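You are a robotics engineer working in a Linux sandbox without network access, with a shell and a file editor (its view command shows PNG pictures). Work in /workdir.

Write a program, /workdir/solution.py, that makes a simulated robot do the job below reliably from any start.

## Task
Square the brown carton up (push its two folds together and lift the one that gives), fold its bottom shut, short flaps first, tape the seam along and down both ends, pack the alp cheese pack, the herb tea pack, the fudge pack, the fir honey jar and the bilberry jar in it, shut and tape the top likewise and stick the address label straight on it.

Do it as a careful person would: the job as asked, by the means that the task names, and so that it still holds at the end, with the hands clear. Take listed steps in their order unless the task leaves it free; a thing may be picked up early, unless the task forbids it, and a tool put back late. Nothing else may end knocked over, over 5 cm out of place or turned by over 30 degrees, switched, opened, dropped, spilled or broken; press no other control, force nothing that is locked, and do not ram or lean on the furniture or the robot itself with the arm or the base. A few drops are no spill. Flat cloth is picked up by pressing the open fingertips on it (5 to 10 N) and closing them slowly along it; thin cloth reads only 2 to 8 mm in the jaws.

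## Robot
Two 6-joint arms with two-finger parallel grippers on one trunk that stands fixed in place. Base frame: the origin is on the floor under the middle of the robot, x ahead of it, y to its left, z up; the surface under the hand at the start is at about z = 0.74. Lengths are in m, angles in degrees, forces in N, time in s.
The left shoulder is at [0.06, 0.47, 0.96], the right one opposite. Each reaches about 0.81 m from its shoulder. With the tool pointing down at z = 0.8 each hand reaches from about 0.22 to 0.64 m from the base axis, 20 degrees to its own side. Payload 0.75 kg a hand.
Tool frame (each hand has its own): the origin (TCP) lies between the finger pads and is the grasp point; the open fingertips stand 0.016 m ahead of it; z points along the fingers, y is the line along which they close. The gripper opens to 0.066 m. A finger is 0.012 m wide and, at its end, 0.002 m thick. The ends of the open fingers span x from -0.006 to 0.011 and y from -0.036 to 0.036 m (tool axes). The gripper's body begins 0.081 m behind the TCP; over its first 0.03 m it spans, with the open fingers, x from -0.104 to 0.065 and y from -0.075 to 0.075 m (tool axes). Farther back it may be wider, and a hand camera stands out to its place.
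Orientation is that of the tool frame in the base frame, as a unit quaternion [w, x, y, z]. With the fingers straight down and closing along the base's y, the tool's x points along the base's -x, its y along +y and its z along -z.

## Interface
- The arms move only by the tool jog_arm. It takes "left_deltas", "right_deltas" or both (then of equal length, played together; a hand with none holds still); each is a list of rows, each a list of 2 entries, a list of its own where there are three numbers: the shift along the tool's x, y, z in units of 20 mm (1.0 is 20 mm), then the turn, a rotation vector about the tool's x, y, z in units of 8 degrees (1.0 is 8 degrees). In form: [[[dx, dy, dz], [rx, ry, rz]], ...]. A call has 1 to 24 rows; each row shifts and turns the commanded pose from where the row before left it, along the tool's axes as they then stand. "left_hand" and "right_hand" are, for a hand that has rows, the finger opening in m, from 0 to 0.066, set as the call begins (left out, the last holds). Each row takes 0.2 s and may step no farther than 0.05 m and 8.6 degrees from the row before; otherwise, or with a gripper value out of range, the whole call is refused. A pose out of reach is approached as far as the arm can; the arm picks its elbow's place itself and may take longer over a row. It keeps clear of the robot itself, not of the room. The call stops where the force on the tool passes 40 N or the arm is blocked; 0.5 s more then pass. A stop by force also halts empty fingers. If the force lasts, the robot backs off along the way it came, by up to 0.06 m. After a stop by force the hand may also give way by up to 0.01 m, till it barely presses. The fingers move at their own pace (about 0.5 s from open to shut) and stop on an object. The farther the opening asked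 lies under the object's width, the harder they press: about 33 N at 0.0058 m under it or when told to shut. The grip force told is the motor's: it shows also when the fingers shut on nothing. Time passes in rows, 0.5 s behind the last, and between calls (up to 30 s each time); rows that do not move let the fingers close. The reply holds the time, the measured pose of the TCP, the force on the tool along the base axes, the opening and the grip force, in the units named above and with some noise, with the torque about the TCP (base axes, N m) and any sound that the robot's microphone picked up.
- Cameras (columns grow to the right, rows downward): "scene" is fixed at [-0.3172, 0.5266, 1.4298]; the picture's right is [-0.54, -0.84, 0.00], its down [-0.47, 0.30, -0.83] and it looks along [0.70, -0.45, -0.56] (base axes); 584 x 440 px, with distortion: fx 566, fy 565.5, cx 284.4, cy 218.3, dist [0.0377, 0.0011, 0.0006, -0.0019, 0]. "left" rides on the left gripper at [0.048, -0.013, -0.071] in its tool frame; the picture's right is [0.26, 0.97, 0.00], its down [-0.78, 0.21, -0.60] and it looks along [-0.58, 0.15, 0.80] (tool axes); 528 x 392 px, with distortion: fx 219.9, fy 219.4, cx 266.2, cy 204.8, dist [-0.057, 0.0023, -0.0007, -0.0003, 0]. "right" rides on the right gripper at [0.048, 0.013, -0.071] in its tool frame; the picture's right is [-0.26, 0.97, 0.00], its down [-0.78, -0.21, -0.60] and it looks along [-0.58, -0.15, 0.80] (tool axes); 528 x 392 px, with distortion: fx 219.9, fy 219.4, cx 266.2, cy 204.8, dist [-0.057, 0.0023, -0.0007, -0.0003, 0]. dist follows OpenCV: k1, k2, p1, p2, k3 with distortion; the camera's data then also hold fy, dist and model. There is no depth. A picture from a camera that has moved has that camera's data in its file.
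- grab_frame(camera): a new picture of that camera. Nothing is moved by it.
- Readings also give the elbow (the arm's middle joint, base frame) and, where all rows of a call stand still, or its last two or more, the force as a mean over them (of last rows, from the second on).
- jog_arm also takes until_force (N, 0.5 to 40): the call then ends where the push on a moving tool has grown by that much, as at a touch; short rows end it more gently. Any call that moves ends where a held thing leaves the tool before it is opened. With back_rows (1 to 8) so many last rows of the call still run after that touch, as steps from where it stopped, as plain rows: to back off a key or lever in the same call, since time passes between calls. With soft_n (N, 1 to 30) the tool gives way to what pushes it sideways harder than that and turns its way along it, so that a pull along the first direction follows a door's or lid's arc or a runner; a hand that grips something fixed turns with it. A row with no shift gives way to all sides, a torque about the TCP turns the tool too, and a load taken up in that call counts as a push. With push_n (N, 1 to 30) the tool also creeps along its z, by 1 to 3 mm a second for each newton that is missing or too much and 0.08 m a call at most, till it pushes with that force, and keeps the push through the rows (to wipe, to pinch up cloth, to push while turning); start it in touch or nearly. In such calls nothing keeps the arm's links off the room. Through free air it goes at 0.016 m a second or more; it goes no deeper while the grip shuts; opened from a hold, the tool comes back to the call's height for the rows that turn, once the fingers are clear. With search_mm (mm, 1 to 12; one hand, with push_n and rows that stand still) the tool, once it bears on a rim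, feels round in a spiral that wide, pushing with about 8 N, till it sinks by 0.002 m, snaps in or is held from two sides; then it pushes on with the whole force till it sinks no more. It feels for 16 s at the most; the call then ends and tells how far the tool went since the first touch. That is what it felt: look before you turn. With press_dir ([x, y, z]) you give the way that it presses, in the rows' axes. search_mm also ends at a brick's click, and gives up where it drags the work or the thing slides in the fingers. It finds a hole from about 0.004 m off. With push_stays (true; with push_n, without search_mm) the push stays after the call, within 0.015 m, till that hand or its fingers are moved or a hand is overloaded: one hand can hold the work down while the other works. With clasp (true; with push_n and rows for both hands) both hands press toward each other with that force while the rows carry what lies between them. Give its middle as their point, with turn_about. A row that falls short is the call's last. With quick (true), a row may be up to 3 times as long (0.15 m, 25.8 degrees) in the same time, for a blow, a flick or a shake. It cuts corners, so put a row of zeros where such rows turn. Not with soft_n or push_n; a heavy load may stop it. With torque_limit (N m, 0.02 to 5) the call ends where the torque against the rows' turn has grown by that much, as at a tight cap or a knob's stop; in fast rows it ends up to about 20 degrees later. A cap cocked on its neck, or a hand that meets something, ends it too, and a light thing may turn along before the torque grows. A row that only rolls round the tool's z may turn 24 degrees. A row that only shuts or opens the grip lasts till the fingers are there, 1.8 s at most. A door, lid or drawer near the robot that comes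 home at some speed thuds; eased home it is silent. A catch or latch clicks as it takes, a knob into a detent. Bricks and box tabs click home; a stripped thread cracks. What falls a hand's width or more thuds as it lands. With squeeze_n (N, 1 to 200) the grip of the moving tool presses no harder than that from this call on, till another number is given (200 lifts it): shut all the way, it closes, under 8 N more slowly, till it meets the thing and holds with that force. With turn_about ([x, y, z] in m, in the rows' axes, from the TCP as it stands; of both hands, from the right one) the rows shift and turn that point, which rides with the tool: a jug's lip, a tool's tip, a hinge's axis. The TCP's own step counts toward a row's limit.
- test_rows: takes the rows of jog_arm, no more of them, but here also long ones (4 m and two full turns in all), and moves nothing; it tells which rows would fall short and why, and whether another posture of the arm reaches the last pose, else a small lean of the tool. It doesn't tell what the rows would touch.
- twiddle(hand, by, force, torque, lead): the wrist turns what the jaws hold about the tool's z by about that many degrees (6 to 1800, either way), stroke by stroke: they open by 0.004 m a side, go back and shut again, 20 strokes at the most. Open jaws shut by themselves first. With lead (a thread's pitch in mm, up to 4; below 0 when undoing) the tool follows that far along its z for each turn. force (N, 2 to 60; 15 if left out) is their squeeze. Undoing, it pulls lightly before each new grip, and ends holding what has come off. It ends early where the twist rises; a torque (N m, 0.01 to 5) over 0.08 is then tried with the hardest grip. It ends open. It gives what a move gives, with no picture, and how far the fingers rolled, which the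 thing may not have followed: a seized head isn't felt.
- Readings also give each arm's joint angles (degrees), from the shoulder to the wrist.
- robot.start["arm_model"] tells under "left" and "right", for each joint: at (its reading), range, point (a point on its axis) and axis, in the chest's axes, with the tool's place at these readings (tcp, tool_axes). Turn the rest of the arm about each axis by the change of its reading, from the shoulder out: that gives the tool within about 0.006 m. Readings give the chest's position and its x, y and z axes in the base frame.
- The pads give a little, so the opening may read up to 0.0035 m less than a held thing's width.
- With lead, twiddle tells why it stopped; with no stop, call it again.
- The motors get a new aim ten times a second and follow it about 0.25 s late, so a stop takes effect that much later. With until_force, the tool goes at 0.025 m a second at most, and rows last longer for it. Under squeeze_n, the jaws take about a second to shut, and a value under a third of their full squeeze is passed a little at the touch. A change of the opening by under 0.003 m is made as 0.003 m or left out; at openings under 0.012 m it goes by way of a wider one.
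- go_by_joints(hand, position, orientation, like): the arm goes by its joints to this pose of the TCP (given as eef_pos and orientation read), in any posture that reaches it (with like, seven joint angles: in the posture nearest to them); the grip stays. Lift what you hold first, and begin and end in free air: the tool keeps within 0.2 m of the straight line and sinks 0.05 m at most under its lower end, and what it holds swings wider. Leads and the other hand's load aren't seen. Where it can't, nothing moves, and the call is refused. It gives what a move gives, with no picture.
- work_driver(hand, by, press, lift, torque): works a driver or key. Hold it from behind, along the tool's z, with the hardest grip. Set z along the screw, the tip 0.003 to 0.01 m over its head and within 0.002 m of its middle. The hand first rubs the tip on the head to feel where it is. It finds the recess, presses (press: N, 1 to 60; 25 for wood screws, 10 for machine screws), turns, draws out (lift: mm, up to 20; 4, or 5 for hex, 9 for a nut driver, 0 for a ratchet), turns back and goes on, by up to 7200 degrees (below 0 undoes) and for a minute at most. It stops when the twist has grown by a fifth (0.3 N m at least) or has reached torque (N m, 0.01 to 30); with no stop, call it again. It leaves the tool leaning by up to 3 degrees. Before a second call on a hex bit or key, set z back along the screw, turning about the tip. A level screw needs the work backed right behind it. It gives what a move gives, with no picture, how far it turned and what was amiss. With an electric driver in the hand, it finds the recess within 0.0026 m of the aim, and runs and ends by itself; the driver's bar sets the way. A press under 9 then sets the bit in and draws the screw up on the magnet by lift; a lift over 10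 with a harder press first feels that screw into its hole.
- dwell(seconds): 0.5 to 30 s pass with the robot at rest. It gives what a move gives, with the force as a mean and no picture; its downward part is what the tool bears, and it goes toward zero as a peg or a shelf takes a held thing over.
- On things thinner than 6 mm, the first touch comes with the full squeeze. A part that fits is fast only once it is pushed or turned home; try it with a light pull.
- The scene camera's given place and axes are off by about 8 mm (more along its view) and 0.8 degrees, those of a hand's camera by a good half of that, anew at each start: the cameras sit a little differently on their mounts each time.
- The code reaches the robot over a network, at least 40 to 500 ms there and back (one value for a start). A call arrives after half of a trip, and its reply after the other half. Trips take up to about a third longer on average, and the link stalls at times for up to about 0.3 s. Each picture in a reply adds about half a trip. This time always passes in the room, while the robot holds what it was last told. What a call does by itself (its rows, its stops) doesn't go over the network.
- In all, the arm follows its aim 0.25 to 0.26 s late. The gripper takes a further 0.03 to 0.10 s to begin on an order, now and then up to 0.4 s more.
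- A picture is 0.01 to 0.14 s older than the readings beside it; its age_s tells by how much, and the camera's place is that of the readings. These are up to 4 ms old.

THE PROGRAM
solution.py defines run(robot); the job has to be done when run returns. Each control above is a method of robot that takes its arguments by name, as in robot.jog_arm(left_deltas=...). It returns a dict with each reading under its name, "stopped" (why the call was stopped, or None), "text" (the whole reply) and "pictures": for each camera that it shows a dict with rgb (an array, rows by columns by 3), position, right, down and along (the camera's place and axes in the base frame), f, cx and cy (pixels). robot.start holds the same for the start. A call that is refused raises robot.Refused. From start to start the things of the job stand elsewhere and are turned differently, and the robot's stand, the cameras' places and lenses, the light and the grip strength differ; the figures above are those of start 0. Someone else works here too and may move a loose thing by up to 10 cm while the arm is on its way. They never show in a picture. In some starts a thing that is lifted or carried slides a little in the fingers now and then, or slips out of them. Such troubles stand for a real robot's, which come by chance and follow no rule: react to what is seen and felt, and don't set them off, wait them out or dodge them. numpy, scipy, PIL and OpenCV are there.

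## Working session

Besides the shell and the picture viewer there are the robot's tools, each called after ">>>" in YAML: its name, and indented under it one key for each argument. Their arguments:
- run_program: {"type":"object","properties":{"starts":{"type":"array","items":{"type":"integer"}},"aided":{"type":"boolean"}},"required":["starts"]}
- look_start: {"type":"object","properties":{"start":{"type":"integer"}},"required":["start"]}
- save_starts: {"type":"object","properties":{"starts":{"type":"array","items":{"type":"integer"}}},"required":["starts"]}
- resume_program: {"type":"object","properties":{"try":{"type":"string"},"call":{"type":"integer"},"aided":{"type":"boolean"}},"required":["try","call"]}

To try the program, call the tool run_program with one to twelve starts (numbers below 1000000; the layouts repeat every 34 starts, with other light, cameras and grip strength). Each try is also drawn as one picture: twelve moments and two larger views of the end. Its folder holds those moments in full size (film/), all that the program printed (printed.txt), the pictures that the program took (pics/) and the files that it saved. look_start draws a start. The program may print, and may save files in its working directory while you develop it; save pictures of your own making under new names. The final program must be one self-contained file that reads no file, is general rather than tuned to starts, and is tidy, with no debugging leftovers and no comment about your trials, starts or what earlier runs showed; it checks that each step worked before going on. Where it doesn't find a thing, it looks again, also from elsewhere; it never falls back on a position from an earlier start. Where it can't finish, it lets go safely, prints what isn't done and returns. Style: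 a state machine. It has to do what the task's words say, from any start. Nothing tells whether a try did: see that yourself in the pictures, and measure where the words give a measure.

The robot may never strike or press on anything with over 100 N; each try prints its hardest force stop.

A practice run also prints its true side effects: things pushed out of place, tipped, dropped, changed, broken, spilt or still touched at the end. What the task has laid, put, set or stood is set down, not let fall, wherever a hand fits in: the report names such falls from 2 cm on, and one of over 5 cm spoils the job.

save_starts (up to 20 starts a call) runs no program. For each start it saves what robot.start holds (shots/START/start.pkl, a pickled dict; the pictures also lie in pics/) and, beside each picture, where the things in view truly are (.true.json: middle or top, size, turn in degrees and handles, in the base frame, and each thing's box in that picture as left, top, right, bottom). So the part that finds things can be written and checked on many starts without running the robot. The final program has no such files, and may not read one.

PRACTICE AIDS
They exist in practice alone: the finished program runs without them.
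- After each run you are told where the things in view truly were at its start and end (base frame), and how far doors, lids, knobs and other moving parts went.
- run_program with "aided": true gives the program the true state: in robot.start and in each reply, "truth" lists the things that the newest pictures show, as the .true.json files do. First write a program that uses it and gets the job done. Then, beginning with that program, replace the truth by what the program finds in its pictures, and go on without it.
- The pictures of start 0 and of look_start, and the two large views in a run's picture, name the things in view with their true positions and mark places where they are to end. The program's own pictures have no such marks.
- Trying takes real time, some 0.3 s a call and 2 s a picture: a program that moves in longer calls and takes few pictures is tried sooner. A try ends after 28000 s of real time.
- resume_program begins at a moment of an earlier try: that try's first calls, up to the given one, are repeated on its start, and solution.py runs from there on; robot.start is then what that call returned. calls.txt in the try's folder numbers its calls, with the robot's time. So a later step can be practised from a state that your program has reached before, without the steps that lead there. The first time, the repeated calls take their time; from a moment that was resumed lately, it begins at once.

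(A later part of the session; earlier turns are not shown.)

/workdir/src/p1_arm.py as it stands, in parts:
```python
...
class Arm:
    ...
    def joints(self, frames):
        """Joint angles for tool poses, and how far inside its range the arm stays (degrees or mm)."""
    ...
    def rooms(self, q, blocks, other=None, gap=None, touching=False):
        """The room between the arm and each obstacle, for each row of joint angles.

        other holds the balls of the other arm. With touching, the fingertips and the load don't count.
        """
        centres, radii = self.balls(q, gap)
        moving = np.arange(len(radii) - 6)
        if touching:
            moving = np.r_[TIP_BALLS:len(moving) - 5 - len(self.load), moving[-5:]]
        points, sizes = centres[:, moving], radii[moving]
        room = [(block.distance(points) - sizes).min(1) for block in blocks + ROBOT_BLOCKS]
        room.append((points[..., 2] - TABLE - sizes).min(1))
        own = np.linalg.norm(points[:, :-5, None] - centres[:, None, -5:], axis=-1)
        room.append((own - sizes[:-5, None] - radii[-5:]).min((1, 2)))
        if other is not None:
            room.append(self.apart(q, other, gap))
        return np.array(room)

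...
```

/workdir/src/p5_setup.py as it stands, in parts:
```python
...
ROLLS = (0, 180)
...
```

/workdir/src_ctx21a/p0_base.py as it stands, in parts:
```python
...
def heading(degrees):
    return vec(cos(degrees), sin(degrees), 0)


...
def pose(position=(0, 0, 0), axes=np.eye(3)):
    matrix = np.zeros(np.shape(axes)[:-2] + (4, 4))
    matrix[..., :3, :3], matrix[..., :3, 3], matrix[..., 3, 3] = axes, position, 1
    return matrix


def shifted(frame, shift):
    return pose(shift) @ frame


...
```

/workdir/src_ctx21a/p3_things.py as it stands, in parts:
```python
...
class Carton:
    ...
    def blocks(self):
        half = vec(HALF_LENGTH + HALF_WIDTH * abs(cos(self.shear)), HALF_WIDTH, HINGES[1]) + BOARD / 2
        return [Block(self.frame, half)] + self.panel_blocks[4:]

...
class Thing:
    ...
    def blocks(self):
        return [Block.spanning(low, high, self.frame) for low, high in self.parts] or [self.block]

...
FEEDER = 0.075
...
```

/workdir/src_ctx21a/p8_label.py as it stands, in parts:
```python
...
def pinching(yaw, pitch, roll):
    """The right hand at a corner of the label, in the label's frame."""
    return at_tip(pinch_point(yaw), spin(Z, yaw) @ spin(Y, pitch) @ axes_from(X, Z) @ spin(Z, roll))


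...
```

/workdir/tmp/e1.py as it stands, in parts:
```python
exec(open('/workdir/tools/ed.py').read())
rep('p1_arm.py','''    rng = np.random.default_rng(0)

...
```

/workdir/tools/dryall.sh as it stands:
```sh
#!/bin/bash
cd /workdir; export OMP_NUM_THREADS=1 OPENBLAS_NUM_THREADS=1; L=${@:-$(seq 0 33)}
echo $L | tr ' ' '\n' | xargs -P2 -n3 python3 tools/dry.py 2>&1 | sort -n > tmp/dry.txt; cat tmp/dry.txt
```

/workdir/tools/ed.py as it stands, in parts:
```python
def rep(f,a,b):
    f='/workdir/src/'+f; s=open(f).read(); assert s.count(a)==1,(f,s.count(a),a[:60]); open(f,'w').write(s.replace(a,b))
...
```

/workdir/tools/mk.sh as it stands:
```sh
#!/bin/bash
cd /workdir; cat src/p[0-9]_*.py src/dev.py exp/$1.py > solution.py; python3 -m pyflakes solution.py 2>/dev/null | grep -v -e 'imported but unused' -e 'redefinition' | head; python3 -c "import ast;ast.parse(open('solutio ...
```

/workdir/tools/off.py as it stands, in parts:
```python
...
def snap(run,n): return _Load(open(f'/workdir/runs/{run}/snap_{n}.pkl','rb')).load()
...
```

```bash
cd /workdir && cat > tmp/a7.py <<'EOF'
exec(open('/workdir/tools/off.py').read())
j=snap('096_start129',776); label=j.label; frame = label.frame @ pose(FEEDER * Z); right=j.right
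for option in itertools.product((-65, -50, -75, -35, 65, 50, 75, 35), (35, 45), ROLLS):
    grip = frame @ pinching(*option); s=shifted(grip, -0.035 * heading(label.place[2] + option[0]))
    P=np.array([shifted(s,0.06*Z),shifted(s,0.03*Z),s,grip,shifted(grip,0.05*Z)]); q,m=right.joints(P)
    if m.min()>0: R=right.rooms(q,j.blocks(label),None,0.03,True); print(option,m.min().round(),'own',R[-1],'other',R[:-1].min().round(3))
EOF
python3 tmp/a7.py
```

```text
(-65, 35, 0) 16.0 own [-0.016 -0.026 -0.035 -0.033 -0.015] other 0.016
(-65, 35, 180) 16.0 own [0.016 0.01  0.01  0.017 0.021] other 0.016
(-65, 45, 0) 15.0 own [-0.016 -0.018 -0.031 -0.024 -0.008] other 0.023
(-65, 45, 180) 15.0 own [0.023 0.013 0.01  0.02  0.028] other 0.023
(-50, 35, 0) 7.0 own [-0.049 -0.056 -0.068 -0.045 -0.025] other -0.02
(-50, 35, 180) 7.0 own [-0.009 -0.017 -0.017  0.005  0.008] other -0.02
(-50, 45, 0) 6.0 own [-0.04  -0.038 -0.054 -0.029 -0.014] other 0.001
(-50, 45, 180) 6.0 own [ 0.002 -0.009 -0.013  0.011  0.02 ] other 0.001
(-75, 35, 0) 21.0 own [ 0.012 -0.    -0.007 -0.015  0.001] other 0.022
(-75, 35, 180) 21.0 own [0.037 0.032 0.03  0.031 0.034] other 0.022
(-75, 45, 0) 20.0 own [ 0.008  0.003 -0.008 -0.011  0.005] other 0.042
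(-75, 45, 180) 20.0 own [0.041 0.033 0.03  0.031 0.039] other 0.036
(65, 35, 0) 37.0 own [0.1   0.093 0.091 0.077 0.084] other 0.017
(65, 35, 180) 37.0 own [0.084 0.076 0.072 0.051 0.061] other 0.017
(65, 45, 0) 34.0 own [0.099 0.09  0.086 0.073 0.084] other 0.02
(65, 45, 180) 34.0 own [0.082 0.071 0.064 0.045 0.06 ] other 0.02
(50, 35, 0) 29.0 own [0.068 0.062 0.059 0.055 0.059] other -0.006
(50, 35, 180) 29.0 own [0.044 0.034 0.028 0.015 0.028] other -0.006
(50, 45, 0) 26.0 own [0.069 0.062 0.057 0.055 0.061] other 0.003
(50, 45, 180) 26.0 own [0.042 0.033 0.024 0.015 0.032] other 0.003
(75, 35, 0) 35.0 own [0.12  0.114 0.112 0.092 0.099] other 0.019
(75, 35, 180) 35.0 own [0.111 0.104 0.1   0.075 0.084] other 0.034
(75, 45, 0) 39.0 own [0.117 0.109 0.105 0.087 0.097] other 0.034
(75, 45, 180) 39.0 own [0.106 0.097 0.09  0.067 0.08 ] other 0.035
(35, 35, 0) 20.0 own [0.035 0.029 0.029 0.034 0.037] other -0.021
(35, 35, 180) 20.0 own [ 0.005 -0.007 -0.015 -0.015  0.001] other -0.021
(35, 45, 0) 19.0 own [0.04  0.031 0.029 0.036 0.043] other -0.006
(35, 45, 180) 19.0 own [ 0.004 -0.001 -0.013 -0.008  0.007] other -0.006
```

```bash
cd /workdir && cat > tmp/e2.py <<'EOF'
exec(open('/workdir/tools/ed.py').read())
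rep('p1_arm.py','''room.append((own - sizes[:-5, None] - radii[-5:]).min((1, 2)))''','''room.append((own - sizes[:-5, None] - radii[-5:]).min((1, 2)) - 0.008)''')
EOF
python3 tmp/e2.py; cp tmp/dry.txt tmp/dry_old.txt; nproc; (J=1 timeout 570 bash tools/dryall.sh $(seq 0 17)) | cut -c1-210
```

```text
2
0 44s drag[  4  -4 -24.] mgun4.5/-8 (35,-5,158 c0.0 s0.0 g0.0) slide (37,-1,155 c0.0 s0.0 g0.0) rgun0.0/-4
1 48s drag[4 1 8.] mgun2.8/-8 (35,-6,156 c0.0 s0.0 g0.0) (37,-1,156 c0.1 s0.0 g0.0)
2 44s drag[4 0 8.] mgun4.5/0 slide (39,-6,150 c0.0 s0.0 g0.1) slide (39,-1,155 c0.0 s0.0 g0.0) (65, 35, 0)
3 34s aside:alp  aside:fudg mgun1.0/-16 (36,-5,154 c0.0 s0.0 g0.0) slide (37,-1,155 c0.0 s0.0 g0.0) rgun0.0/-12
4 35s drag[ 14  -2 -16.] (35,-5,154 c0.0 s0.0 g0.0) (37,-0,156 c0.1 s0.0 g0.0)
5 49s drag[ 8  0 -8.] mgun3.6/-8 slide (35,-4,155 c0.0 s0.0 g0.0) slide (37,-1,155 c0.0 s0.0 g0.0)
6 49s drag[  2   0 -16.] slide (39,-6,150 c0.0 s0.0 g0.0) (39,-2,156 c0.0 s0.1 g0.0)
7 34s mgun3.6/-0 (36,-6,156 c0.0 s0.0 g0.0) (37,-1,154 c0.1 s0.0 g0.0) (-75, 45, 0)
8 49s aside:fudg aside:fir  drag[  8   4 -32.] mgun0.0/-16 slide (35,-5,155 c0.0 s0.0 g0.0) slide (37,-1,155 c0.0 s0.0 g0.0) rgun0.0/-16 (65, 35, 0)
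9 45s aside:herb drag[ 0  0 -8.] mgun0.0/-8 (35,-4,156 c0.0 s0.0 g0.0) slide (37,-1,155 c0.0 s0.0 g0.0) rgun0.0/-4
10 48s drag[-2  0  8.] mgun2.0/-16 (37,-6,152 c0.0 s0.0 g0.0) (38,-1,154 c0.1 s0.0 g0.0) rgun0.0/-12
11 33s aside:herb mgun2.2/-8 (35,-5,159 c0.0 s0.0 g0.0) slide (37,-1,155 c0.0 s0.0 g0.0) rgun0.0/-4
12 46s drag[  8  -2 -16.] mgun3.6/-8 (35,-5,157 c0.0 s0.0 g0.0) (38,-1,152 c0.6 s0.0 g0.0)
13 31s (35,-4,159 c0.2 s0.0 g0.0) (38,-2,155 c0.0 s0.0 g0.0) (65, 35, 0)
14 51s drag[4 0 0.] mgun8.5/-24 (33,-3,159 c0.0 s0.0 g0.0) (36,1,159 c0.6 s0.0 g0.2) rgun1.2/-4
15 45s drag[ 4 -1  0.] mgun4.1/0 (36,-6,153 c0.0 s0.0 g0.0) slide (37,-1,155 c0.0 s0.0 g0.0)
16 29s aside:fudg mgun1.0/-8 (40,-9,148 c0.0 s0.3 g0.0) (41,-4,149 c0.2 s0.0 g0.0) rgun0.0/-4
17 40s drag[ 2 -1 -8.] mgun4.0/-8 (37,-5,152 c0.0 s0.0 g0.0) (37,-1,156 c0.0 s0.0 g0.0)
```

```bash
cd /workdir && (J=1 timeout 570 bash tools/dryall.sh $(seq 18 33)) | cut -c1-210
```

```text
18 40s drag[ 6 -1  0.] (34,-5,155 c0.0 s0.0 g0.0) (37,-1,153 c0.3 s0.0 g0.0)
19 40s mgun11.3/-32 slide (39,-6,150 c0.0 s1.4 g0.0) slide (41,-3,150 c0.2 s0.2 g0.0) rgun11.3/-32 (65, 35, 0) slide tgun1.2/8
20 44s mgun8.2/-8 (32,-2,159 c0.0 s0.0 g0.0) (37,-2,156 c0.0 s0.0 g0.0) rgun8.2/-8 slide
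21 46s drag[  4  -2 -16.] mgun2.0/-8 (34,-5,156 c0.0 s0.0 g0.0) (36,-2,157 c0.3 s0.0 g0.0)
22 41s drag[ 10  -3 -16.] mgun8.5/-8 (37,-7,150 c0.0 s0.0 g0.0) slide (37,-1,155 c0.0 s0.0 g0.0) (65, 35, 0)
23 45s drag[ 2  0 -8.] (35,-5,158 c0.0 s0.0 g0.0) (37,-1,154 c0.0 s0.0 g0.0)
24 46s drag[4 1 0.] mgun2.0/0 (34,-5,154 c0.0 s0.0 g0.0) (37,-1,157 c0.1 s0.0 g0.0)
25 33s mgun2.2/-0 (34,-4,154 c0.0 s0.0 g0.6) (36,-2,152 c0.5 s0.0 g0.0)
26 32s (35,-5,159 c0.6 s0.0 g0.0) slide (37,-1,155 c0.0 s0.0 g0.0)
27 44s aside:alp  aside:herb drag[  8   4 -16.] mgun6.0/-16 (36,-7,153 c0.0 s0.1 g0.0) (37,-1,155 c0.2 s0.0 g0.0) rgun0.0/-12 (-75, 35, 180)
28 46s drag[10  0 -8.] mgun2.8/-8 slide (35,-3,155 c0.0 s0.0 g0.0) (37,-1,155 c0.0 s0.0 g0.0) rgun0.0/-4
29 54s drag[4 0 0.] mgun4.0/-8 (35,-5,154 c0.0 s0.0 g0.0) (37,-1,159 c0.1 s0.0 g0.0) rgun0.0/-8
30 49s aside:alp  aside:herb drag[ 6  1 -8.] mgun2.8/-8 (35,-5,156 c0.0 s0.0 g0.0) (36,-1,153 c0.3 s0.0 g0.0)
31 50s aside:fudg drag[0 1 8.] slide (37,-6,150 c0.0 s0.0 g0.0) (37,-1,157 c0.0 s0.0 g0.0)
32 48s drag[ 0 -3 16.] mgun8.5/-16 slide (35,-5,155 c0.0 s0.0 g0.0) (38,-2,151 c0.6 s0.0 g0.0) rgun0.0/4
33 44s drag[ 6 -3  8.] (34,-3,155 c0.1 s0.0 g0.0) (38,0,157 c0.1 s0.0 g0.0)
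```

```bash
cd /workdir && bash tools/mk.sh j
```

```text
(no output)
```

>>> run_program:
  starts: [155,158,163,135,136,137,138,139,140,141,142,144]
  aided: true

```text
start 155: the program ran to its end; ended at 1444 s after 859 calls; force stops 0; side effects: none; picture: runs/098_start155/film.png
truly, at the start (base frame, m): brown carton middle [0.454, 0.193, 0.742], turned -85.0 degrees; alp cheese pack middle [0.413, 0.384, 0.761], turned 50.0 degrees; brown carton inside top [0.404, 0.189, 0.828], turned -85.0 degrees; herb tea pack middle [0.594, 0.365, 0.762], turned -34.0 degrees; fudge pack middle [0.616, 0.505, 0.756], turned 20.0 degrees; fir honey jar middle [0.458, 0.491, 0.764], turned 47.0 degrees; bilberry jar middle [0.714, 0.472, 0.764], turned -84.0 degrees; address label middle [0.527, -0.366, 0.815], turned -110.0 degrees; brown carton back bottom flap middle [0.37, 0.015, 0.752], turned to 0.0 degrees (shut 90.0, open 0.0); brown carton right bottom flap middle [0.376, -0.019, 0.745], turned to -0.0 degrees (shut 90.0, open 0.0); brown carton front bottom flap middle [0.355, 0.185, 0.742], turned to 0.0 degrees (shut 90.0, open 0.0); brown carton left bottom flap middle [0.356, 0.22, 0.749], turned to 0.0 degrees (shut 90.0, open 0.0); brown carton back wall middle [0.468, 0.023, 0.752], turned to 178.0 degrees (shut 90.0, open 0.0); brown carton right wall middle [0.471, -0.012, 0.745], turned to 2.0 degrees (shut 90.0, open 0.0); brown carton left wall middle [0.451, 0.228, 0.749], turned to 2.0 degrees (shut 90.0, open 0.0); brown carton back top flap middle [0.567, 0.032, 0.752], turned to 0.0 degrees (shut 90.0, open 0.0)
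truly, at the end (base frame, m): brown carton middle [0.459, 0.11, 0.797], turned -25.0 degrees; address label middle [0.41, -0.008, 0.856], turned -114.0 degrees; label feeder middle [0.552, -0.375, 0.777], turned -110.0 degrees; brown carton left top flap middle [0.353, 0.065, 0.849], turned to 89.9 degrees (shut 90.0, open 0.0); brown carton front top flap middle [0.44, 0.071, 0.853], turned to 90.2 degrees (shut 90.0, open 0.0); brown carton left wall middle [0.314, 0.081, 0.797], turned to 88.3 degrees (shut 90.0, open 0.0); brown carton back wall middle [0.39, -0.049, 0.797], turned to 91.7 degrees (shut 90.0, open 0.0); red tape gun middle [0.55, -0.182, 0.769], turned 5.0 degrees; brown carton back top flap middle [0.408, -0.01, 0.853], turned to 90.2 degrees (shut 90.0, open 0.0)
truly, parts that move: brown carton back bottom flap turns from 90 (shut) to 0 (open) degrees: 0 at the start, -2.5 to 90.3 on the way, 90 at the end; brown carton right bottom flap turns from 90 (shut) to 0 (open) degrees: -0 at the start, -0.1 to 147.7 on the way, 89.7 at the end; brown carton front bottom flap turns from 90 (shut) to 0 (open) degrees: 0 at the start, -1.5 to 90.3 on the way, 90 at the end; brown carton left bottom flap turns from 90 (shut) to 0 (open) degrees: 0 at the start, 0 to 140.3 on the way, 89.7 at the end; brown carton back wall turns from 90 (shut) to 0 (open) degrees: 178 at the start, 45 to 178 on the way, 91.7 at the end; brown carton right wall turns from 90 (shut) to 0 (open) degrees: 2 at the start, 2 to 90.4 on the way, 88.3 at the end; brown carton left wall turns from 90 (shut) to 0 (open) degrees: 2 at the start, 2 to 135 on the way, 88.3 at the end; brown carton back top flap turns from 90 (shut) to 0 (open) degrees: 0 at the start, -84.4 to 90.3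 on the way, 90.2 at the end

start 158: the program ran to its end; ended at 1427 s after 779 calls; force stops 0; side effects: none; picture: runs/098_start158/film.png
truly, at the start (base frame, m): brown carton middle [0.328, 0.112, 0.742], turned -76.0 degrees; alp cheese pack middle [0.325, 0.363, 0.761], turned -92.0 degrees; brown carton inside top [0.28, 0.1, 0.828], turned -76.0 degrees; herb tea pack middle [0.451, 0.348, 0.762], turned -125.0 degrees; fudge pack middle [0.576, 0.249, 0.756], turned -133.0 degrees; fir honey jar middle [0.347, 0.476, 0.764], turned -121.0 degrees; bilberry jar middle [0.474, 0.475, 0.764], turned 60.0 degrees; address label middle [0.301, -0.423, 0.815], turned -79.0 degrees; brown carton back wall middle [0.369, -0.053, 0.752], turned to 178.0 degrees (shut 90.0, open 0.0); brown carton back top flap middle [0.465, -0.03, 0.752], turned to 0.0 degrees (shut 90.0, open 0.0); brown carton back bottom flap middle [0.273, -0.077, 0.752], turned to 0.0 degrees (shut 90.0, open 0.0); brown carton left wall middle [0.32, 0.146, 0.749], turned to 2.0 degrees (shut 90.0, open 0.0); brown carton front top flap middle [0.424, 0.135, 0.742], turned to 0.0 degrees (shut 90.0, open 0.0); brown carton front bottom flap middle [0.232, 0.088, 0.742], turned to 0.0 degrees (shut 90.0, open 0.0); brown carton left top flap middle [0.412, 0.168, 0.749], turned to 0.0 degrees (shut 90.0, open 0.0); brown carton left bottom flap middle [0.228, 0.123, 0.749], turned to 0.0 degrees (shut 90.0, open 0.0)
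truly, at the end (base frame, m): brown carton middle [0.401, 0.067, 0.797], turned -23.0 degrees; address label middle [0.354, -0.05, 0.855], turned -113.0 degrees; label feeder middle [0.327, -0.418, 0.777], turned -79.0 degrees; red tape gun middle [0.426, -0.23, 0.769], turned -4.0 degrees; brown carton back wall middle [0.335, -0.094, 0.797], turned to 90.8 degrees (shut 90.0, open 0.0); brown carton back top flap middle [0.352, -0.054, 0.853], turned to 90.2 degrees (shut 90.0, open 0.0); brown carton right top flap middle [0.44, -0.045, 0.849], turned to 89.9 degrees (shut 90.0, open 0.0); brown carton front top flap middle [0.384, 0.027, 0.853], turned to 90.2 degrees (shut 90.0, open 0.0); brown carton left top flap middle [0.296, 0.018, 0.849], turned to 89.9 degrees (shut 90.0, open 0.0); brown carton right wall middle [0.48, -0.062, 0.797], turned to 89.2 degrees (shut 90.0, open 0.0); brown carton left wall middle [0.256, 0.034, 0.797], turned to 89.2 degrees (shut 90.0, open 0.0)
truly, parts that move: brown carton back wall turns from 90 (shut) to 0 (open) degrees: 178 at the start, 45 to 178 on the way, 90.8 at the end; brown carton back top flap turns from 90 (shut) to 0 (open) degrees: 0 at the start, -82.8 to 90.3 on the way, 90.2 at the end; brown carton back bottom flap turns from 90 (shut) to 0 (open) degrees: 0 at the start, -2.5 to 90.3 on the way, 90 at the end; brown carton left wall turns from 90 (shut) to 0 (open) degrees: 2 at the start, 2 to 135 on the way, 89.2 at the end; brown carton front top flap turns from 90 (shut) to 0 (open) degrees: 0 at the start, -85.3 to 90.3 on the way, 90.2 at the end; brown carton front bottom flap turns from 90 (shut) to 0 (open) degrees: 0 at the start, 0 to 90.3 on the way, 90 at the end; brown carton left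 top flap turns from 90 (shut) to 0 (open) degrees: 0 at the start, -83.1 to 126.9 on the way, 89.9 at the end; brown carton left bottom flap turns from 90 (shut) to 0 (open) degrees: 0 at the start, 0 to 148.4 on the way, 89.8 at the end

start 163: the program ran to its end; ended at 1496 s after 848 calls; force stops 0; side effects: none; picture: runs/098_start163/film.png
truly, at the start (base frame, m): brown carton middle [0.332, -0.044, 0.742], turned -83.0 degrees; alp cheese pack middle [0.235, 0.16, 0.761], turned -179.0 degrees; brown carton inside top [0.283, -0.05, 0.829], turned -83.0 degrees; herb tea pack middle [0.353, 0.177, 0.762], turned -159.0 degrees; fudge pack middle [0.541, 0.236, 0.756], turned 147.0 degrees; fir honey jar middle [0.492, 0.341, 0.764], turned -28.0 degrees; bilberry jar middle [0.247, 0.318, 0.764], turned 175.0 degrees; address label middle [0.319, -0.553, 0.815], turned -94.0 degrees; brown carton back wall middle [0.353, -0.212, 0.752], turned to 178.0 degrees (shut 90.0, open 0.0); brown carton left wall middle [0.328, -0.009, 0.749], turned to 2.0 degrees (shut 90.0, open 0.0); brown carton back bottom flap middle [0.255, -0.225, 0.752], turned to 0.0 degrees (shut 90.0, open 0.0); brown carton back top flap middle [0.451, -0.2, 0.752], turned to 0.0 degrees (shut 90.0, open 0.0); brown carton front bottom flap middle [0.234, -0.056, 0.742], turned to 0.0 degrees (shut 90.0, open 0.0); brown carton left bottom flap middle [0.234, -0.021, 0.749], turned to 0.0 degrees (shut 90.0, open 0.0); brown carton front top flap middle [0.43, -0.032, 0.742], turned to 0.0 degrees (shut 90.0, open 0.0); brown carton left top flap middle [0.422, 0.003, 0.749], turned to 0.0 degrees (shut 90.0, open 0.0)
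truly, at the end (base frame, m): brown carton middle [0.389, 0.048, 0.797], turned -26.0 degrees; address label middle [0.335, -0.067, 0.855], turned 62.0 degrees; red tape gun middle [0.374, -0.392, 0.769], turned -2.0 degrees; label feeder middle [0.345, -0.556, 0.777], turned -93.0 degrees; brown carton back top flap middle [0.337, -0.072, 0.853], turned to 90.1 degrees (shut 90.0, open 0.0); brown carton back wall middle [0.318, -0.111, 0.797], turned to 91.6 degrees (shut 90.0, open 0.0); brown carton right top flap middle [0.424, -0.067, 0.849], turned to 89.8 degrees (shut 90.0, open 0.0); brown carton right wall middle [0.463, -0.085, 0.797], turned to 88.4 degrees (shut 90.0, open 0.0); brown carton front top flap middle [0.371, 0.009, 0.853], turned to 90.0 degrees (shut 90.0, open 0.0); brown carton left top flap middle [0.283, 0.003, 0.849], turned to 89.8 degrees (shut 90.0, open 0.0)
truly, parts that move: brown carton back wall turns from 90 (shut) to 0 (open) degrees: 178 at the start, 45 to 178 on the way, 91.6 at the end; brown carton left wall turns from 90 (shut) to 0 (open) degrees: 2 at the start, 2 to 135 on the way, 88.4 at the end; brown carton back bottom flap turns from 90 (shut) to 0 (open) degrees: 0 at the start, -2.5 to 90.4 on the way, 90 at the end; brown carton back top flap turns from 90 (shut) to 0 (open) degrees: 0 at the start, -83.2 to 90.3 on the way, 90.1 at the end; brown carton front bottom flap turns from 90 (shut) to 0 (open) degrees: 0 at the start, 0 to 90.4 on the way, 90 at the end; brown carton left bottom flap turns from 90 (shut) to 0 (open) degrees: 0 at the start, 0 to 147.6 on the way, 89.8 at the end; brown carton front top flap turns from 90 (shut) to 0 (open) degrees: 0 at the start, -82.7 to 90.3 on the way, 90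 at the end; brown carton left top flap turns from 90 (shut) to 0 (open) degrees: 0 at the start, -86.3 to 127 on the way, 89.8 at the end

start 135: the program ran to its end; ended at 1369 s after 781 calls; force stops 0; side effects: none; picture: runs/098_start135/film.png
truly, at the start (base frame, m): brown carton middle [0.397, 0.096, 0.742], turned -115.0 degrees; alp cheese pack middle [0.239, 0.306, 0.761], turned 168.0 degrees; brown carton inside top [0.352, 0.117, 0.828], turned -115.0 degrees; herb tea pack middle [0.356, 0.356, 0.762], turned -75.0 degrees; fudge pack middle [0.318, 0.494, 0.756], turned 28.0 degrees; fir honey jar middle [0.508, 0.38, 0.764], turned 174.0 degrees; bilberry jar middle [0.458, 0.291, 0.764], turned 101.0 degrees; address label middle [0.316, -0.457, 0.815], turned -94.0 degrees; brown carton back bottom flap middle [0.235, -0.016, 0.752], turned to 0.0 degrees (shut 90.0, open 0.0); brown carton back wall middle [0.325, -0.058, 0.752], turned to 178.0 degrees (shut 90.0, open 0.0); brown carton front bottom flap middle [0.307, 0.138, 0.742], turned to 0.0 degrees (shut 90.0, open 0.0); brown carton left bottom flap middle [0.325, 0.168, 0.749], turned to 0.0 degrees (shut 90.0, open 0.0); brown carton left wall middle [0.411, 0.128, 0.749], turned to 2.0 degrees (shut 90.0, open 0.0); brown carton back top flap middle [0.414, -0.1, 0.752], turned to 0.0 degrees (shut 90.0, open 0.0); brown carton front top flap middle [0.486, 0.054, 0.742], turned to 0.0 degrees (shut 90.0, open 0.0); brown carton left top flap middle [0.497, 0.087, 0.749], turned to 0.0 degrees (shut 90.0, open 0.0)
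truly, at the end (base frame, m): brown carton middle [0.404, 0.066, 0.797], turned -27.0 degrees; address label middle [0.348, -0.05, 0.855], turned 65.0 degrees; label feeder middle [0.342, -0.458, 0.777], turned -94.0 degrees; red tape gun middle [0.456, -0.287, 0.769], turned 3.0 degrees; brown carton back wall middle [0.326, -0.09, 0.797], turned to 90.6 degrees (shut 90.0, open 0.0); brown carton back top flap middle [0.346, -0.051, 0.853], turned to 90.3 degrees (shut 90.0, open 0.0); brown carton right top flap middle [0.435, -0.048, 0.849], turned to 90.0 degrees (shut 90.0, open 0.0); brown carton front top flap middle [0.384, 0.027, 0.853], turned to 90.2 degrees (shut 90.0, open 0.0); brown carton left top flap middle [0.295, 0.024, 0.849], turned to 90.0 degrees (shut 90.0, open 0.0); brown carton left wall middle [0.256, 0.043, 0.797], turned to 89.4 degrees (shut 90.0, open 0.0); brown carton right wall middle [0.474, -0.067, 0.797], turned to 89.4 degrees (shut 90.0, open 0.0)
truly, parts that move: brown carton back bottom flap turns from 90 (shut) to 0 (open) degrees: 0 at the start, -2.5 to 90.3 on the way, 90 at the end; brown carton back wall turns from 90 (shut) to 0 (open) degrees: 178 at the start, 45 to 178 on the way, 90.6 at the end; brown carton front bottom flap turns from 90 (shut) to 0 (open) degrees: 0 at the start, 0 to 90.3 on the way, 90 at the end; brown carton left bottom flap turns from 90 (shut) to 0 (open) degrees: 0 at the start, 0 to 146.8 on the way, 89.7 at the end; brown carton left wall turns from 90 (shut) to 0 (open) degrees: 2 at the start, 2 to 135 on the way, 89.4 at the end; brown carton back top flap turns from 90 (shut) to 0 (open) degrees: 0 at the start, -86.8 to 90.3 on the way, 90.3 at the end; brown carton front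 top flap turns from 90 (shut) to 0 (open) degrees: 0 at the start, -81.9 to 90.3 on the way, 90.2 at the end; brown carton left top flap turns from 90 (shut) to 0 (open) degrees: 0 at the start, -85.9 to 126.4 on the way, 90 at the end

start 136: the program ran to its end; ended at 1744 s after 845 calls; force stops 0; side effects: none; picture: runs/098_start136/film.png
truly, at the start (base frame, m): brown carton middle [0.387, -0.003, 0.742], turned -63.0 degrees; alp cheese pack middle [0.303, 0.24, 0.761], turned -24.0 degrees; brown carton inside top [0.342, -0.026, 0.828], turned -63.0 degrees; herb tea pack middle [0.356, 0.436, 0.762], turned -78.0 degrees; fudge pack middle [0.427, 0.233, 0.756], turned 44.0 degrees; fir honey jar middle [0.523, 0.209, 0.764], turned 104.0 degrees; bilberry jar middle [0.3, 0.335, 0.764], turned -164.0 degrees; address label middle [0.483, -0.588, 0.815], turned -68.0 degrees; brown carton front bottom flap middle [0.299, -0.049, 0.742], turned to 0.0 degrees (shut 90.0, open 0.0); brown carton back bottom flap middle [0.376, -0.2, 0.752], turned to 0.0 degrees (shut 90.0, open 0.0); brown carton left bottom flap middle [0.286, -0.016, 0.749], turned to 0.0 degrees (shut 90.0, open 0.0); brown carton back wall middle [0.464, -0.154, 0.752], turned to 178.0 degrees (shut 90.0, open 0.0); brown carton left wall middle [0.37, 0.028, 0.749], turned to 2.0 degrees (shut 90.0, open 0.0); brown carton right bottom flap middle [0.396, -0.229, 0.745], turned to -0.0 degrees (shut 90.0, open 0.0); brown carton right wall middle [0.48, -0.186, 0.745], turned to 2.0 degrees (shut 90.0, open 0.0); brown carton front top flap middle [0.474, 0.042, 0.742], turned to 0.0 degrees (shut 90.0, open 0.0)
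truly, at the end (base frame, m): brown carton middle [0.412, 0.057, 0.797], turned -24.0 degrees; address label middle [0.36, -0.058, 0.855], turned 66.0 degrees; red tape gun middle [0.505, -0.363, 0.769], turned -1.0 degrees; label feeder middle [0.507, -0.578, 0.777], turned -68.0 degrees; brown carton back wall middle [0.343, -0.103, 0.797], turned to 90.9 degrees (shut 90.0, open 0.0); brown carton back top flap middle [0.36, -0.063, 0.853], turned to 90.2 degrees (shut 90.0, open 0.0); brown carton right top flap middle [0.449, -0.056, 0.849], turned to 89.9 degrees (shut 90.0, open 0.0); brown carton front top flap middle [0.394, 0.017, 0.853], turned to 90.1 degrees (shut 90.0, open 0.0); brown carton left top flap middle [0.306, 0.01, 0.849], turned to 89.9 degrees (shut 90.0, open 0.0); brown carton right wall middle [0.488, -0.073, 0.797], turned to 89.1 degrees (shut 90.0, open 0.0); brown carton left wall middle [0.266, 0.027, 0.797], turned to 89.1 degrees (shut 90.0, open 0.0)
truly, parts that move: brown carton front bottom flap turns from 90 (shut) to 0 (open) degrees: 0 at the start, 0 to 90.4 on the way, 90 at the end; brown carton back bottom flap turns from 90 (shut) to 0 (open) degrees: 0 at the start, -2.6 to 90.4 on the way, 90 at the end; brown carton left bottom flap turns from 90 (shut) to 0 (open) degrees: 0 at the start, 0 to 145.1 on the way, 89.7 at the end; brown carton back wall turns from 90 (shut) to 0 (open) degrees: 178 at the start, 45 to 178 on the way, 90.9 at the end; brown carton left wall turns from 90 (shut) to 0 (open) degrees: 2 at the start, 2 to 135 on the way, 89.1 at the end; brown carton right bottom flap turns from 90 (shut) to 0 (open) degrees: -0 at the start, -0 to 147.7 on the way, 89.7 at the end; brown carton right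 wall turns from 90 (shut) to 0 (open) degrees: 2 at the start, 2 to 135 on the way, 89.1 at the end; brown carton front top flap turns from 90 (shut) to 0 (open) degrees: 0 at the start, -85.1 to 90.3 on the way, 90.1 at the end

start 137: the program ran to its end; ended at 1476 s after 805 calls; force stops 0; side effects: none; picture: runs/098_start137/film.png
truly, at the start (base frame, m): brown carton middle [0.418, 0.085, 0.742], turned -90.0 degrees; alp cheese pack middle [0.353, 0.302, 0.761], turned 19.0 degrees; brown carton inside top [0.368, 0.085, 0.828], turned -90.0 degrees; herb tea pack middle [0.52, 0.42, 0.762], turned -135.0 degrees; fudge pack middle [0.486, 0.273, 0.756], turned 155.0 degrees; fir honey jar middle [0.382, 0.494, 0.764], turned -117.0 degrees; bilberry jar middle [0.268, 0.436, 0.764], turned 41.0 degrees; address label middle [0.393, -0.45, 0.815], turned -90.0 degrees; brown carton front bottom flap middle [0.319, 0.085, 0.742], turned to 0.0 degrees (shut 90.0, open 0.0); brown carton back bottom flap middle [0.319, -0.085, 0.752], turned to 0.0 degrees (shut 90.0, open 0.0); brown carton left bottom flap middle [0.323, 0.12, 0.749], turned to 0.0 degrees (shut 90.0, open 0.0); brown carton back wall middle [0.418, -0.085, 0.752], turned to 178.0 degrees (shut 90.0, open 0.0); brown carton left wall middle [0.418, 0.12, 0.749], turned to 2.0 degrees (shut 90.0, open 0.0); brown carton right bottom flap middle [0.323, -0.12, 0.745], turned to -0.0 degrees (shut 90.0, open 0.0); brown carton right wall middle [0.418, -0.12, 0.745], turned to 2.0 degrees (shut 90.0, open 0.0); brown carton front top flap middle [0.517, 0.085, 0.742], turned to 0.0 degrees (shut 90.0, open 0.0)
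truly, at the end (base frame, m): brown carton middle [0.395, 0.062, 0.797], turned -27.0 degrees; address label middle [0.339, -0.052, 0.855], turned 62.0 degrees; label feeder middle [0.419, -0.45, 0.777], turned -90.0 degrees; red tape gun middle [0.45, -0.289, 0.769], turned 5.0 degrees; brown carton back wall middle [0.319, -0.095, 0.797], turned to 91.1 degrees (shut 90.0, open 0.0); brown carton back top flap middle [0.339, -0.056, 0.853], turned to 90.2 degrees (shut 90.0, open 0.0); brown carton right top flap middle [0.427, -0.053, 0.849], turned to 89.9 degrees (shut 90.0, open 0.0); brown carton front top flap middle [0.375, 0.023, 0.853], turned to 90.2 degrees (shut 90.0, open 0.0); brown carton left top flap middle [0.287, 0.02, 0.849], turned to 89.9 degrees (shut 90.0, open 0.0); brown carton right wall middle [0.466, -0.072, 0.797], turned to 88.9 degrees (shut 90.0, open 0.0); brown carton left wall middle [0.248, 0.038, 0.797], turned to 88.9 degrees (shut 90.0, open 0.0)
truly, parts that move: brown carton front bottom flap turns from 90 (shut) to 0 (open) degrees: 0 at the start, 0 to 90.3 on the way, 90 at the end; brown carton back bottom flap turns from 90 (shut) to 0 (open) degrees: 0 at the start, -2.5 to 90.3 on the way, 90 at the end; brown carton left bottom flap turns from 90 (shut) to 0 (open) degrees: 0 at the start, 0 to 148.1 on the way, 89.7 at the end; brown carton back wall turns from 90 (shut) to 0 (open) degrees: 178 at the start, 45 to 178 on the way, 91.1 at the end; brown carton left wall turns from 90 (shut) to 0 (open) degrees: 2 at the start, 2 to 135 on the way, 88.9 at the end; brown carton right bottom flap turns from 90 (shut) to 0 (open) degrees: -0 at the start, -0 to 146.9 on the way, 89.7 at the end; brown carton right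 wall turns from 90 (shut) to 0 (open) degrees: 2 at the start, 2 to 135 on the way, 88.9 at the end; brown carton front top flap turns from 90 (shut) to 0 (open) degrees: 0 at the start, -82.4 to 90.3 on the way, 90.2 at the end

start 138: the program ran to its end; ended at 365 s after 169 calls; force stops 0; side effects: none; picture: runs/098_start138/film.png
truly, at the start (base frame, m): brown carton middle [0.389, 0.124, 0.742], turned -79.0 degrees; alp cheese pack middle [0.398, 0.362, 0.761], turned 173.0 degrees; brown carton inside top [0.341, 0.114, 0.828], turned -79.0 degrees; herb tea pack middle [0.555, 0.295, 0.762], turned -92.0 degrees; fudge pack middle [0.553, 0.457, 0.756], turned 79.0 degrees; fir honey jar middle [0.378, 0.507, 0.764], turned -87.0 degrees; bilberry jar middle [0.674, 0.411, 0.764], turned -126.0 degrees; address label middle [0.377, -0.448, 0.815], turned -59.0 degrees; brown carton back bottom flap middle [0.325, -0.062, 0.752], turned to 0.0 degrees (shut 90.0, open 0.0); brown carton front bottom flap middle [0.292, 0.105, 0.742], turned to 0.0 degrees (shut 90.0, open 0.0); brown carton left bottom flap middle [0.29, 0.14, 0.749], turned to 0.0 degrees (shut 90.0, open 0.0); brown carton back wall middle [0.422, -0.043, 0.752], turned to 178.0 degrees (shut 90.0, open 0.0); brown carton left wall middle [0.383, 0.158, 0.749], turned to 2.0 degrees (shut 90.0, open 0.0); brown carton left top flap middle [0.476, 0.176, 0.749], turned to 0.0 degrees (shut 90.0, open 0.0); brown carton back top flap middle [0.519, -0.024, 0.752], turned to 0.0 degrees (shut 90.0, open 0.0); brown carton front top flap middle [0.486, 0.142, 0.742], turned to 0.0 degrees (shut 90.0, open 0.0)
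truly, at the end (base frame, m): brown carton middle [0.4, 0.246, 0.742], turned -79.0 degrees; alp cheese pack middle [0.389, 0.395, 0.761], turned -170.0 degrees; brown carton inside top [0.351, 0.237, 0.828], turned -79.0 degrees; herb tea pack middle [0.573, 0.345, 0.762], turned -113.0 degrees; fudge pack middle [0.553, 0.457, 0.756], turned 79.0 degrees; fir honey jar middle [0.378, 0.507, 0.764], turned -87.0 degrees; bilberry jar middle [0.674, 0.411, 0.764], turned -126.0 degrees; address label middle [0.377, -0.448, 0.815], turned -59.0 degrees; label feeder middle [0.399, -0.434, 0.777], turned -59.0 degrees; brown carton left wall middle [0.391, 0.295, 0.791], turned to 32.6 degrees (shut 90.0, open 0.0); brown carton left bottom flap middle [0.297, 0.278, 0.791], turned to 0.0 degrees (shut 90.0, open 0.0); brown carton left top flap middle [0.484, 0.312, 0.791], turned to 0.0 degrees (shut 90.0, open 0.0); red tape gun middle [0.458, -0.269, 0.769], turned 4.0 degrees; brown carton front bottom flap middle [0.302, 0.228, 0.742], turned to 0.3 degrees (shut 90.0, open 0.0); brown carton front top flap middle [0.497, 0.264, 0.742], turned to 0.2 degrees (shut 90.0, open 0.0); brown carton back wall middle [0.426, 0.105, 0.837], turned to 147.4 degrees (shut 90.0, open 0.0)
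truly, parts that move: brown carton back bottom flap turns from 90 (shut) to 0 (open) degrees: 0 at the start, 0 to 0.1 on the way, 0.1 at the end; brown carton front bottom flap turns from 90 (shut) to 0 (open) degrees: 0 at the start, 0 to 0.3 on the way, 0.3 at the end; brown carton left bottom flap turns from 90 (shut) to 0 (open) degrees: 0 at the start, 0 to 0 on the way, 0 at the end; brown carton back wall turns from 90 (shut) to 0 (open) degrees: 178 at the start, 92.3 to 178 on the way, 147.4 at the end; brown carton left wall turns from 90 (shut) to 0 (open) degrees: 2 at the start, 2 to 87.7 on the way, 32.6 at the end; brown carton left top flap turns from 90 (shut) to 0 (open) degrees: 0 at the start, 0 to 0 on the way, 0 at the end; brown carton back top flap turns from 90 (shut) to 0 (open) degrees: 0 at the start, 0 to 0.1 on the way, 0.1 at the end; brown carton front top flap turns from 90 (shut) to 0 (open) degrees: 0 at the start, 0 to 0.2 on the way, 0.2 at the end

start 139: the program ran to its end; ended at 1563 s after 797 calls; force stops 0; side effects: none; picture: runs/098_start139/film.png
truly, at the start (base frame, m): brown carton middle [0.468, -0.015, 0.742], turned -90.0 degrees; alp cheese pack middle [0.333, 0.167, 0.761], turned 174.0 degrees; brown carton inside top [0.418, -0.015, 0.828], turned -90.0 degrees; herb tea pack middle [0.388, 0.36, 0.762], turned 97.0 degrees; fudge pack middle [0.648, 0.151, 0.756], turned 177.0 degrees; fir honey jar middle [0.596, 0.253, 0.764], turned 78.0 degrees; bilberry jar middle [0.526, 0.28, 0.764], turned 0.0 degrees; address label middle [0.443, -0.55, 0.815], turned -90.0 degrees; brown carton front bottom flap middle [0.369, -0.015, 0.742], turned to 0.0 degrees (shut 90.0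, open 0.0); brown carton left bottom flap middle [0.373, 0.02, 0.749], turned to 0.0 degrees (shut 90.0, open 0.0); brown carton back bottom flap middle [0.369, -0.185, 0.752], turned to 0.0 degrees (shut 90.0, open 0.0); brown carton left wall middle [0.468, 0.02, 0.749], turned to 2.0 degrees (shut 90.0, open 0.0); brown carton back wall middle [0.468, -0.185, 0.752], turned to 178.0 degrees (shut 90.0, open 0.0); brown carton left top flap middle [0.563, 0.02, 0.749], turned to 0.0 degrees (shut 90.0, open 0.0); brown carton front top flap middle [0.567, -0.015, 0.742], turned to 0.0 degrees (shut 90.0, open 0.0); brown carton back top flap middle [0.567, -0.185, 0.752], turned to 0.0 degrees (shut 90.0, open 0.0)
truly, at the end (base frame, m): brown carton middle [0.391, 0.057, 0.797], turned -24.0 degrees; address label middle [0.341, -0.058, 0.855], turned 65.0 degrees; red tape gun middle [0.493, -0.391, 0.769], turned -7.0 degrees; label feeder middle [0.469, -0.55, 0.777], turned -90.0 degrees; brown carton back wall middle [0.323, -0.103, 0.797], turned to 91.5 degrees (shut 90.0, open 0.0); brown carton back top flap middle [0.341, -0.064, 0.853], turned to 90.2 degrees (shut 90.0, open 0.0); brown carton right top flap middle [0.428, -0.057, 0.849], turned to 89.9 degrees (shut 90.0, open 0.0); brown carton front top flap middle [0.373, 0.017, 0.853], turned to 90.2 degrees (shut 90.0, open 0.0); brown carton right wall middle [0.468, -0.074, 0.797], turned to 88.5 degrees (shut 90.0, open 0.0); brown carton left top flap middle [0.286, 0.01, 0.849], turned to 89.9 degrees (shut 90.0, open 0.0); brown carton back bottom flap middle [0.341, -0.064, 0.742], turned to 90.0 degrees (shut 90.0, open 0.0); brown carton left wall middle [0.246, 0.027, 0.797], turned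 to 88.5 degrees (shut 90.0, open 0.0)
truly, parts that move: brown carton front bottom flap turns from 90 (shut) to 0 (open) degrees: 0 at the start, 0 to 90.3 on the way, 90 at the end; brown carton left bottom flap turns from 90 (shut) to 0 (open) degrees: 0 at the start, 0 to 147.7 on the way, 89.7 at the end; brown carton back bottom flap turns from 90 (shut) to 0 (open) degrees: 0 at the start, -2.6 to 90.3 on the way, 90 at the end; brown carton left wall turns from 90 (shut) to 0 (open) degrees: 2 at the start, 2 to 135 on the way, 88.5 at the end; brown carton back wall turns from 90 (shut) to 0 (open) degrees: 178 at the start, 45 to 178 on the way, 91.5 at the end; brown carton left top flap turns from 90 (shut) to 0 (open) degrees: 0 at the start, -86.4 to 127 on the way, 89.9 at the end; brown carton front top flap turns from 90 (shut) to 0 (open) degrees: 0 at the start, -82.4 to 90.3 on the way, 90.2 at the end; brown carton back top flap turns from 90 (shut) to 0 (open) degrees: 0 at the start, -83.4 to 90.3 on the way, 90.2 at the end

start 140: the program ran to its end; ended at 1849 s after 944 calls; force stops 0; side effects: none; picture: runs/098_start140/film.png
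truly, at the start (base frame, m): brown carton middle [0.271, 0.074, 0.742], turned -78.0 degrees; alp cheese pack middle [0.249, 0.255, 0.761], turned 179.0 degrees; brown carton inside top [0.222, 0.064, 0.828], turned -78.0 degrees; herb tea pack middle [0.317, 0.451, 0.762], turned -71.0 degrees; fudge pack middle [0.364, 0.299, 0.756], turned -11.0 degrees; fir honey jar middle [0.474, 0.462, 0.764], turned -168.0 degrees; bilberry jar middle [0.515, 0.333, 0.764], turned -174.0 degrees; address label middle [0.265, -0.484, 0.815], turned -121.0 degrees; brown carton back top flap middle [0.402, -0.072, 0.752], turned to 0.0 degrees (shut 90.0, open 0.0); brown carton front top flap middle [0.368, 0.094, 0.742], turned to 0.0 degrees (shut 90.0, open 0.0); brown carton back wall middle [0.305, -0.092, 0.752], turned to 178.0 degrees (shut 90.0, open 0.0); brown carton left top flap middle [0.357, 0.128, 0.749], turned to 0.0 degrees (shut 90.0, open 0.0); brown carton left wall middle [0.264, 0.109, 0.749], turned to 2.0 degrees (shut 90.0, open 0.0); brown carton back bottom flap middle [0.209, -0.112, 0.752], turned to 0.0 degrees (shut 90.0, open 0.0); brown carton left bottom flap middle [0.171, 0.089, 0.749], turned to 0.0 degrees (shut 90.0, open 0.0); leaflet middle [0.702, 0.076, 0.873], turned -95.0 degrees
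truly, at the end (base frame, m): brown carton middle [0.395, 0.055, 0.797], turned -28.0 degrees; address label middle [0.34, -0.057, 0.855], turned 61.0 degrees; label feeder middle [0.287, -0.498, 0.777], turned -121.0 degrees; red tape gun middle [0.488, -0.319, 0.769], turned 6.0 degrees; brown carton back wall middle [0.317, -0.1, 0.797], turned to 91.3 degrees (shut 90.0, open 0.0); brown carton back top flap middle [0.337, -0.062, 0.853], turned to 90.2 degrees (shut 90.0, open 0.0); brown carton right top flap middle [0.425, -0.06, 0.849], turned to 90.0 degrees (shut 90.0, open 0.0); brown carton front top flap middle [0.375, 0.017, 0.853], turned to 90.2 degrees (shut 90.0, open 0.0); brown carton left top flap middle [0.287, 0.015, 0.849], turned to 90.0 degrees (shut 90.0, open 0.0); brown carton right wall middle [0.464, -0.079, 0.797], turned to 88.7 degrees (shut 90.0, open 0.0); brown carton left wall middle [0.248, 0.034, 0.797], turned to 88.7 degrees (shut 90.0, open 0.0)
truly, parts that move: brown carton back top flap turns from 90 (shut) to 0 (open) degrees: 0 at the start, -87.1 to 90.3 on the way, 90.2 at the end; brown carton front top flap turns from 90 (shut) to 0 (open) degrees: 0 at the start, -82.9 to 90.3 on the way, 90.2 at the end; brown carton back wall turns from 90 (shut) to 0 (open) degrees: 178 at the start, 45 to 178 on the way, 91.3 at the end; brown carton left top flap turns from 90 (shut) to 0 (open) degrees: 0 at the start, -84.2 to 127.1 on the way, 90 at the end; brown carton left wall turns from 90 (shut) to 0 (open) degrees: 2 at the start, 2 to 135 on the way, 88.7 at the end; brown carton back bottom flap turns from 90 (shut) to 0 (open) degrees: 0 at the start, -2.5 to 90.3 on the way, 90 at the end; brown carton left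 bottom flap turns from 90 (shut) to 0 (open) degrees: 0 at the start, 0 to 139.4 on the way, 89.7 at the end; brown carton front bottom flap turns from 90 (shut) to 0 (open) degrees: 0 at the start, 0 to 90.3 on the way, 90 at the end

start 141: the program ran to its end; ended at 1418 s after 781 calls; force stops 0; side effects: none; picture: runs/098_start141/film.png
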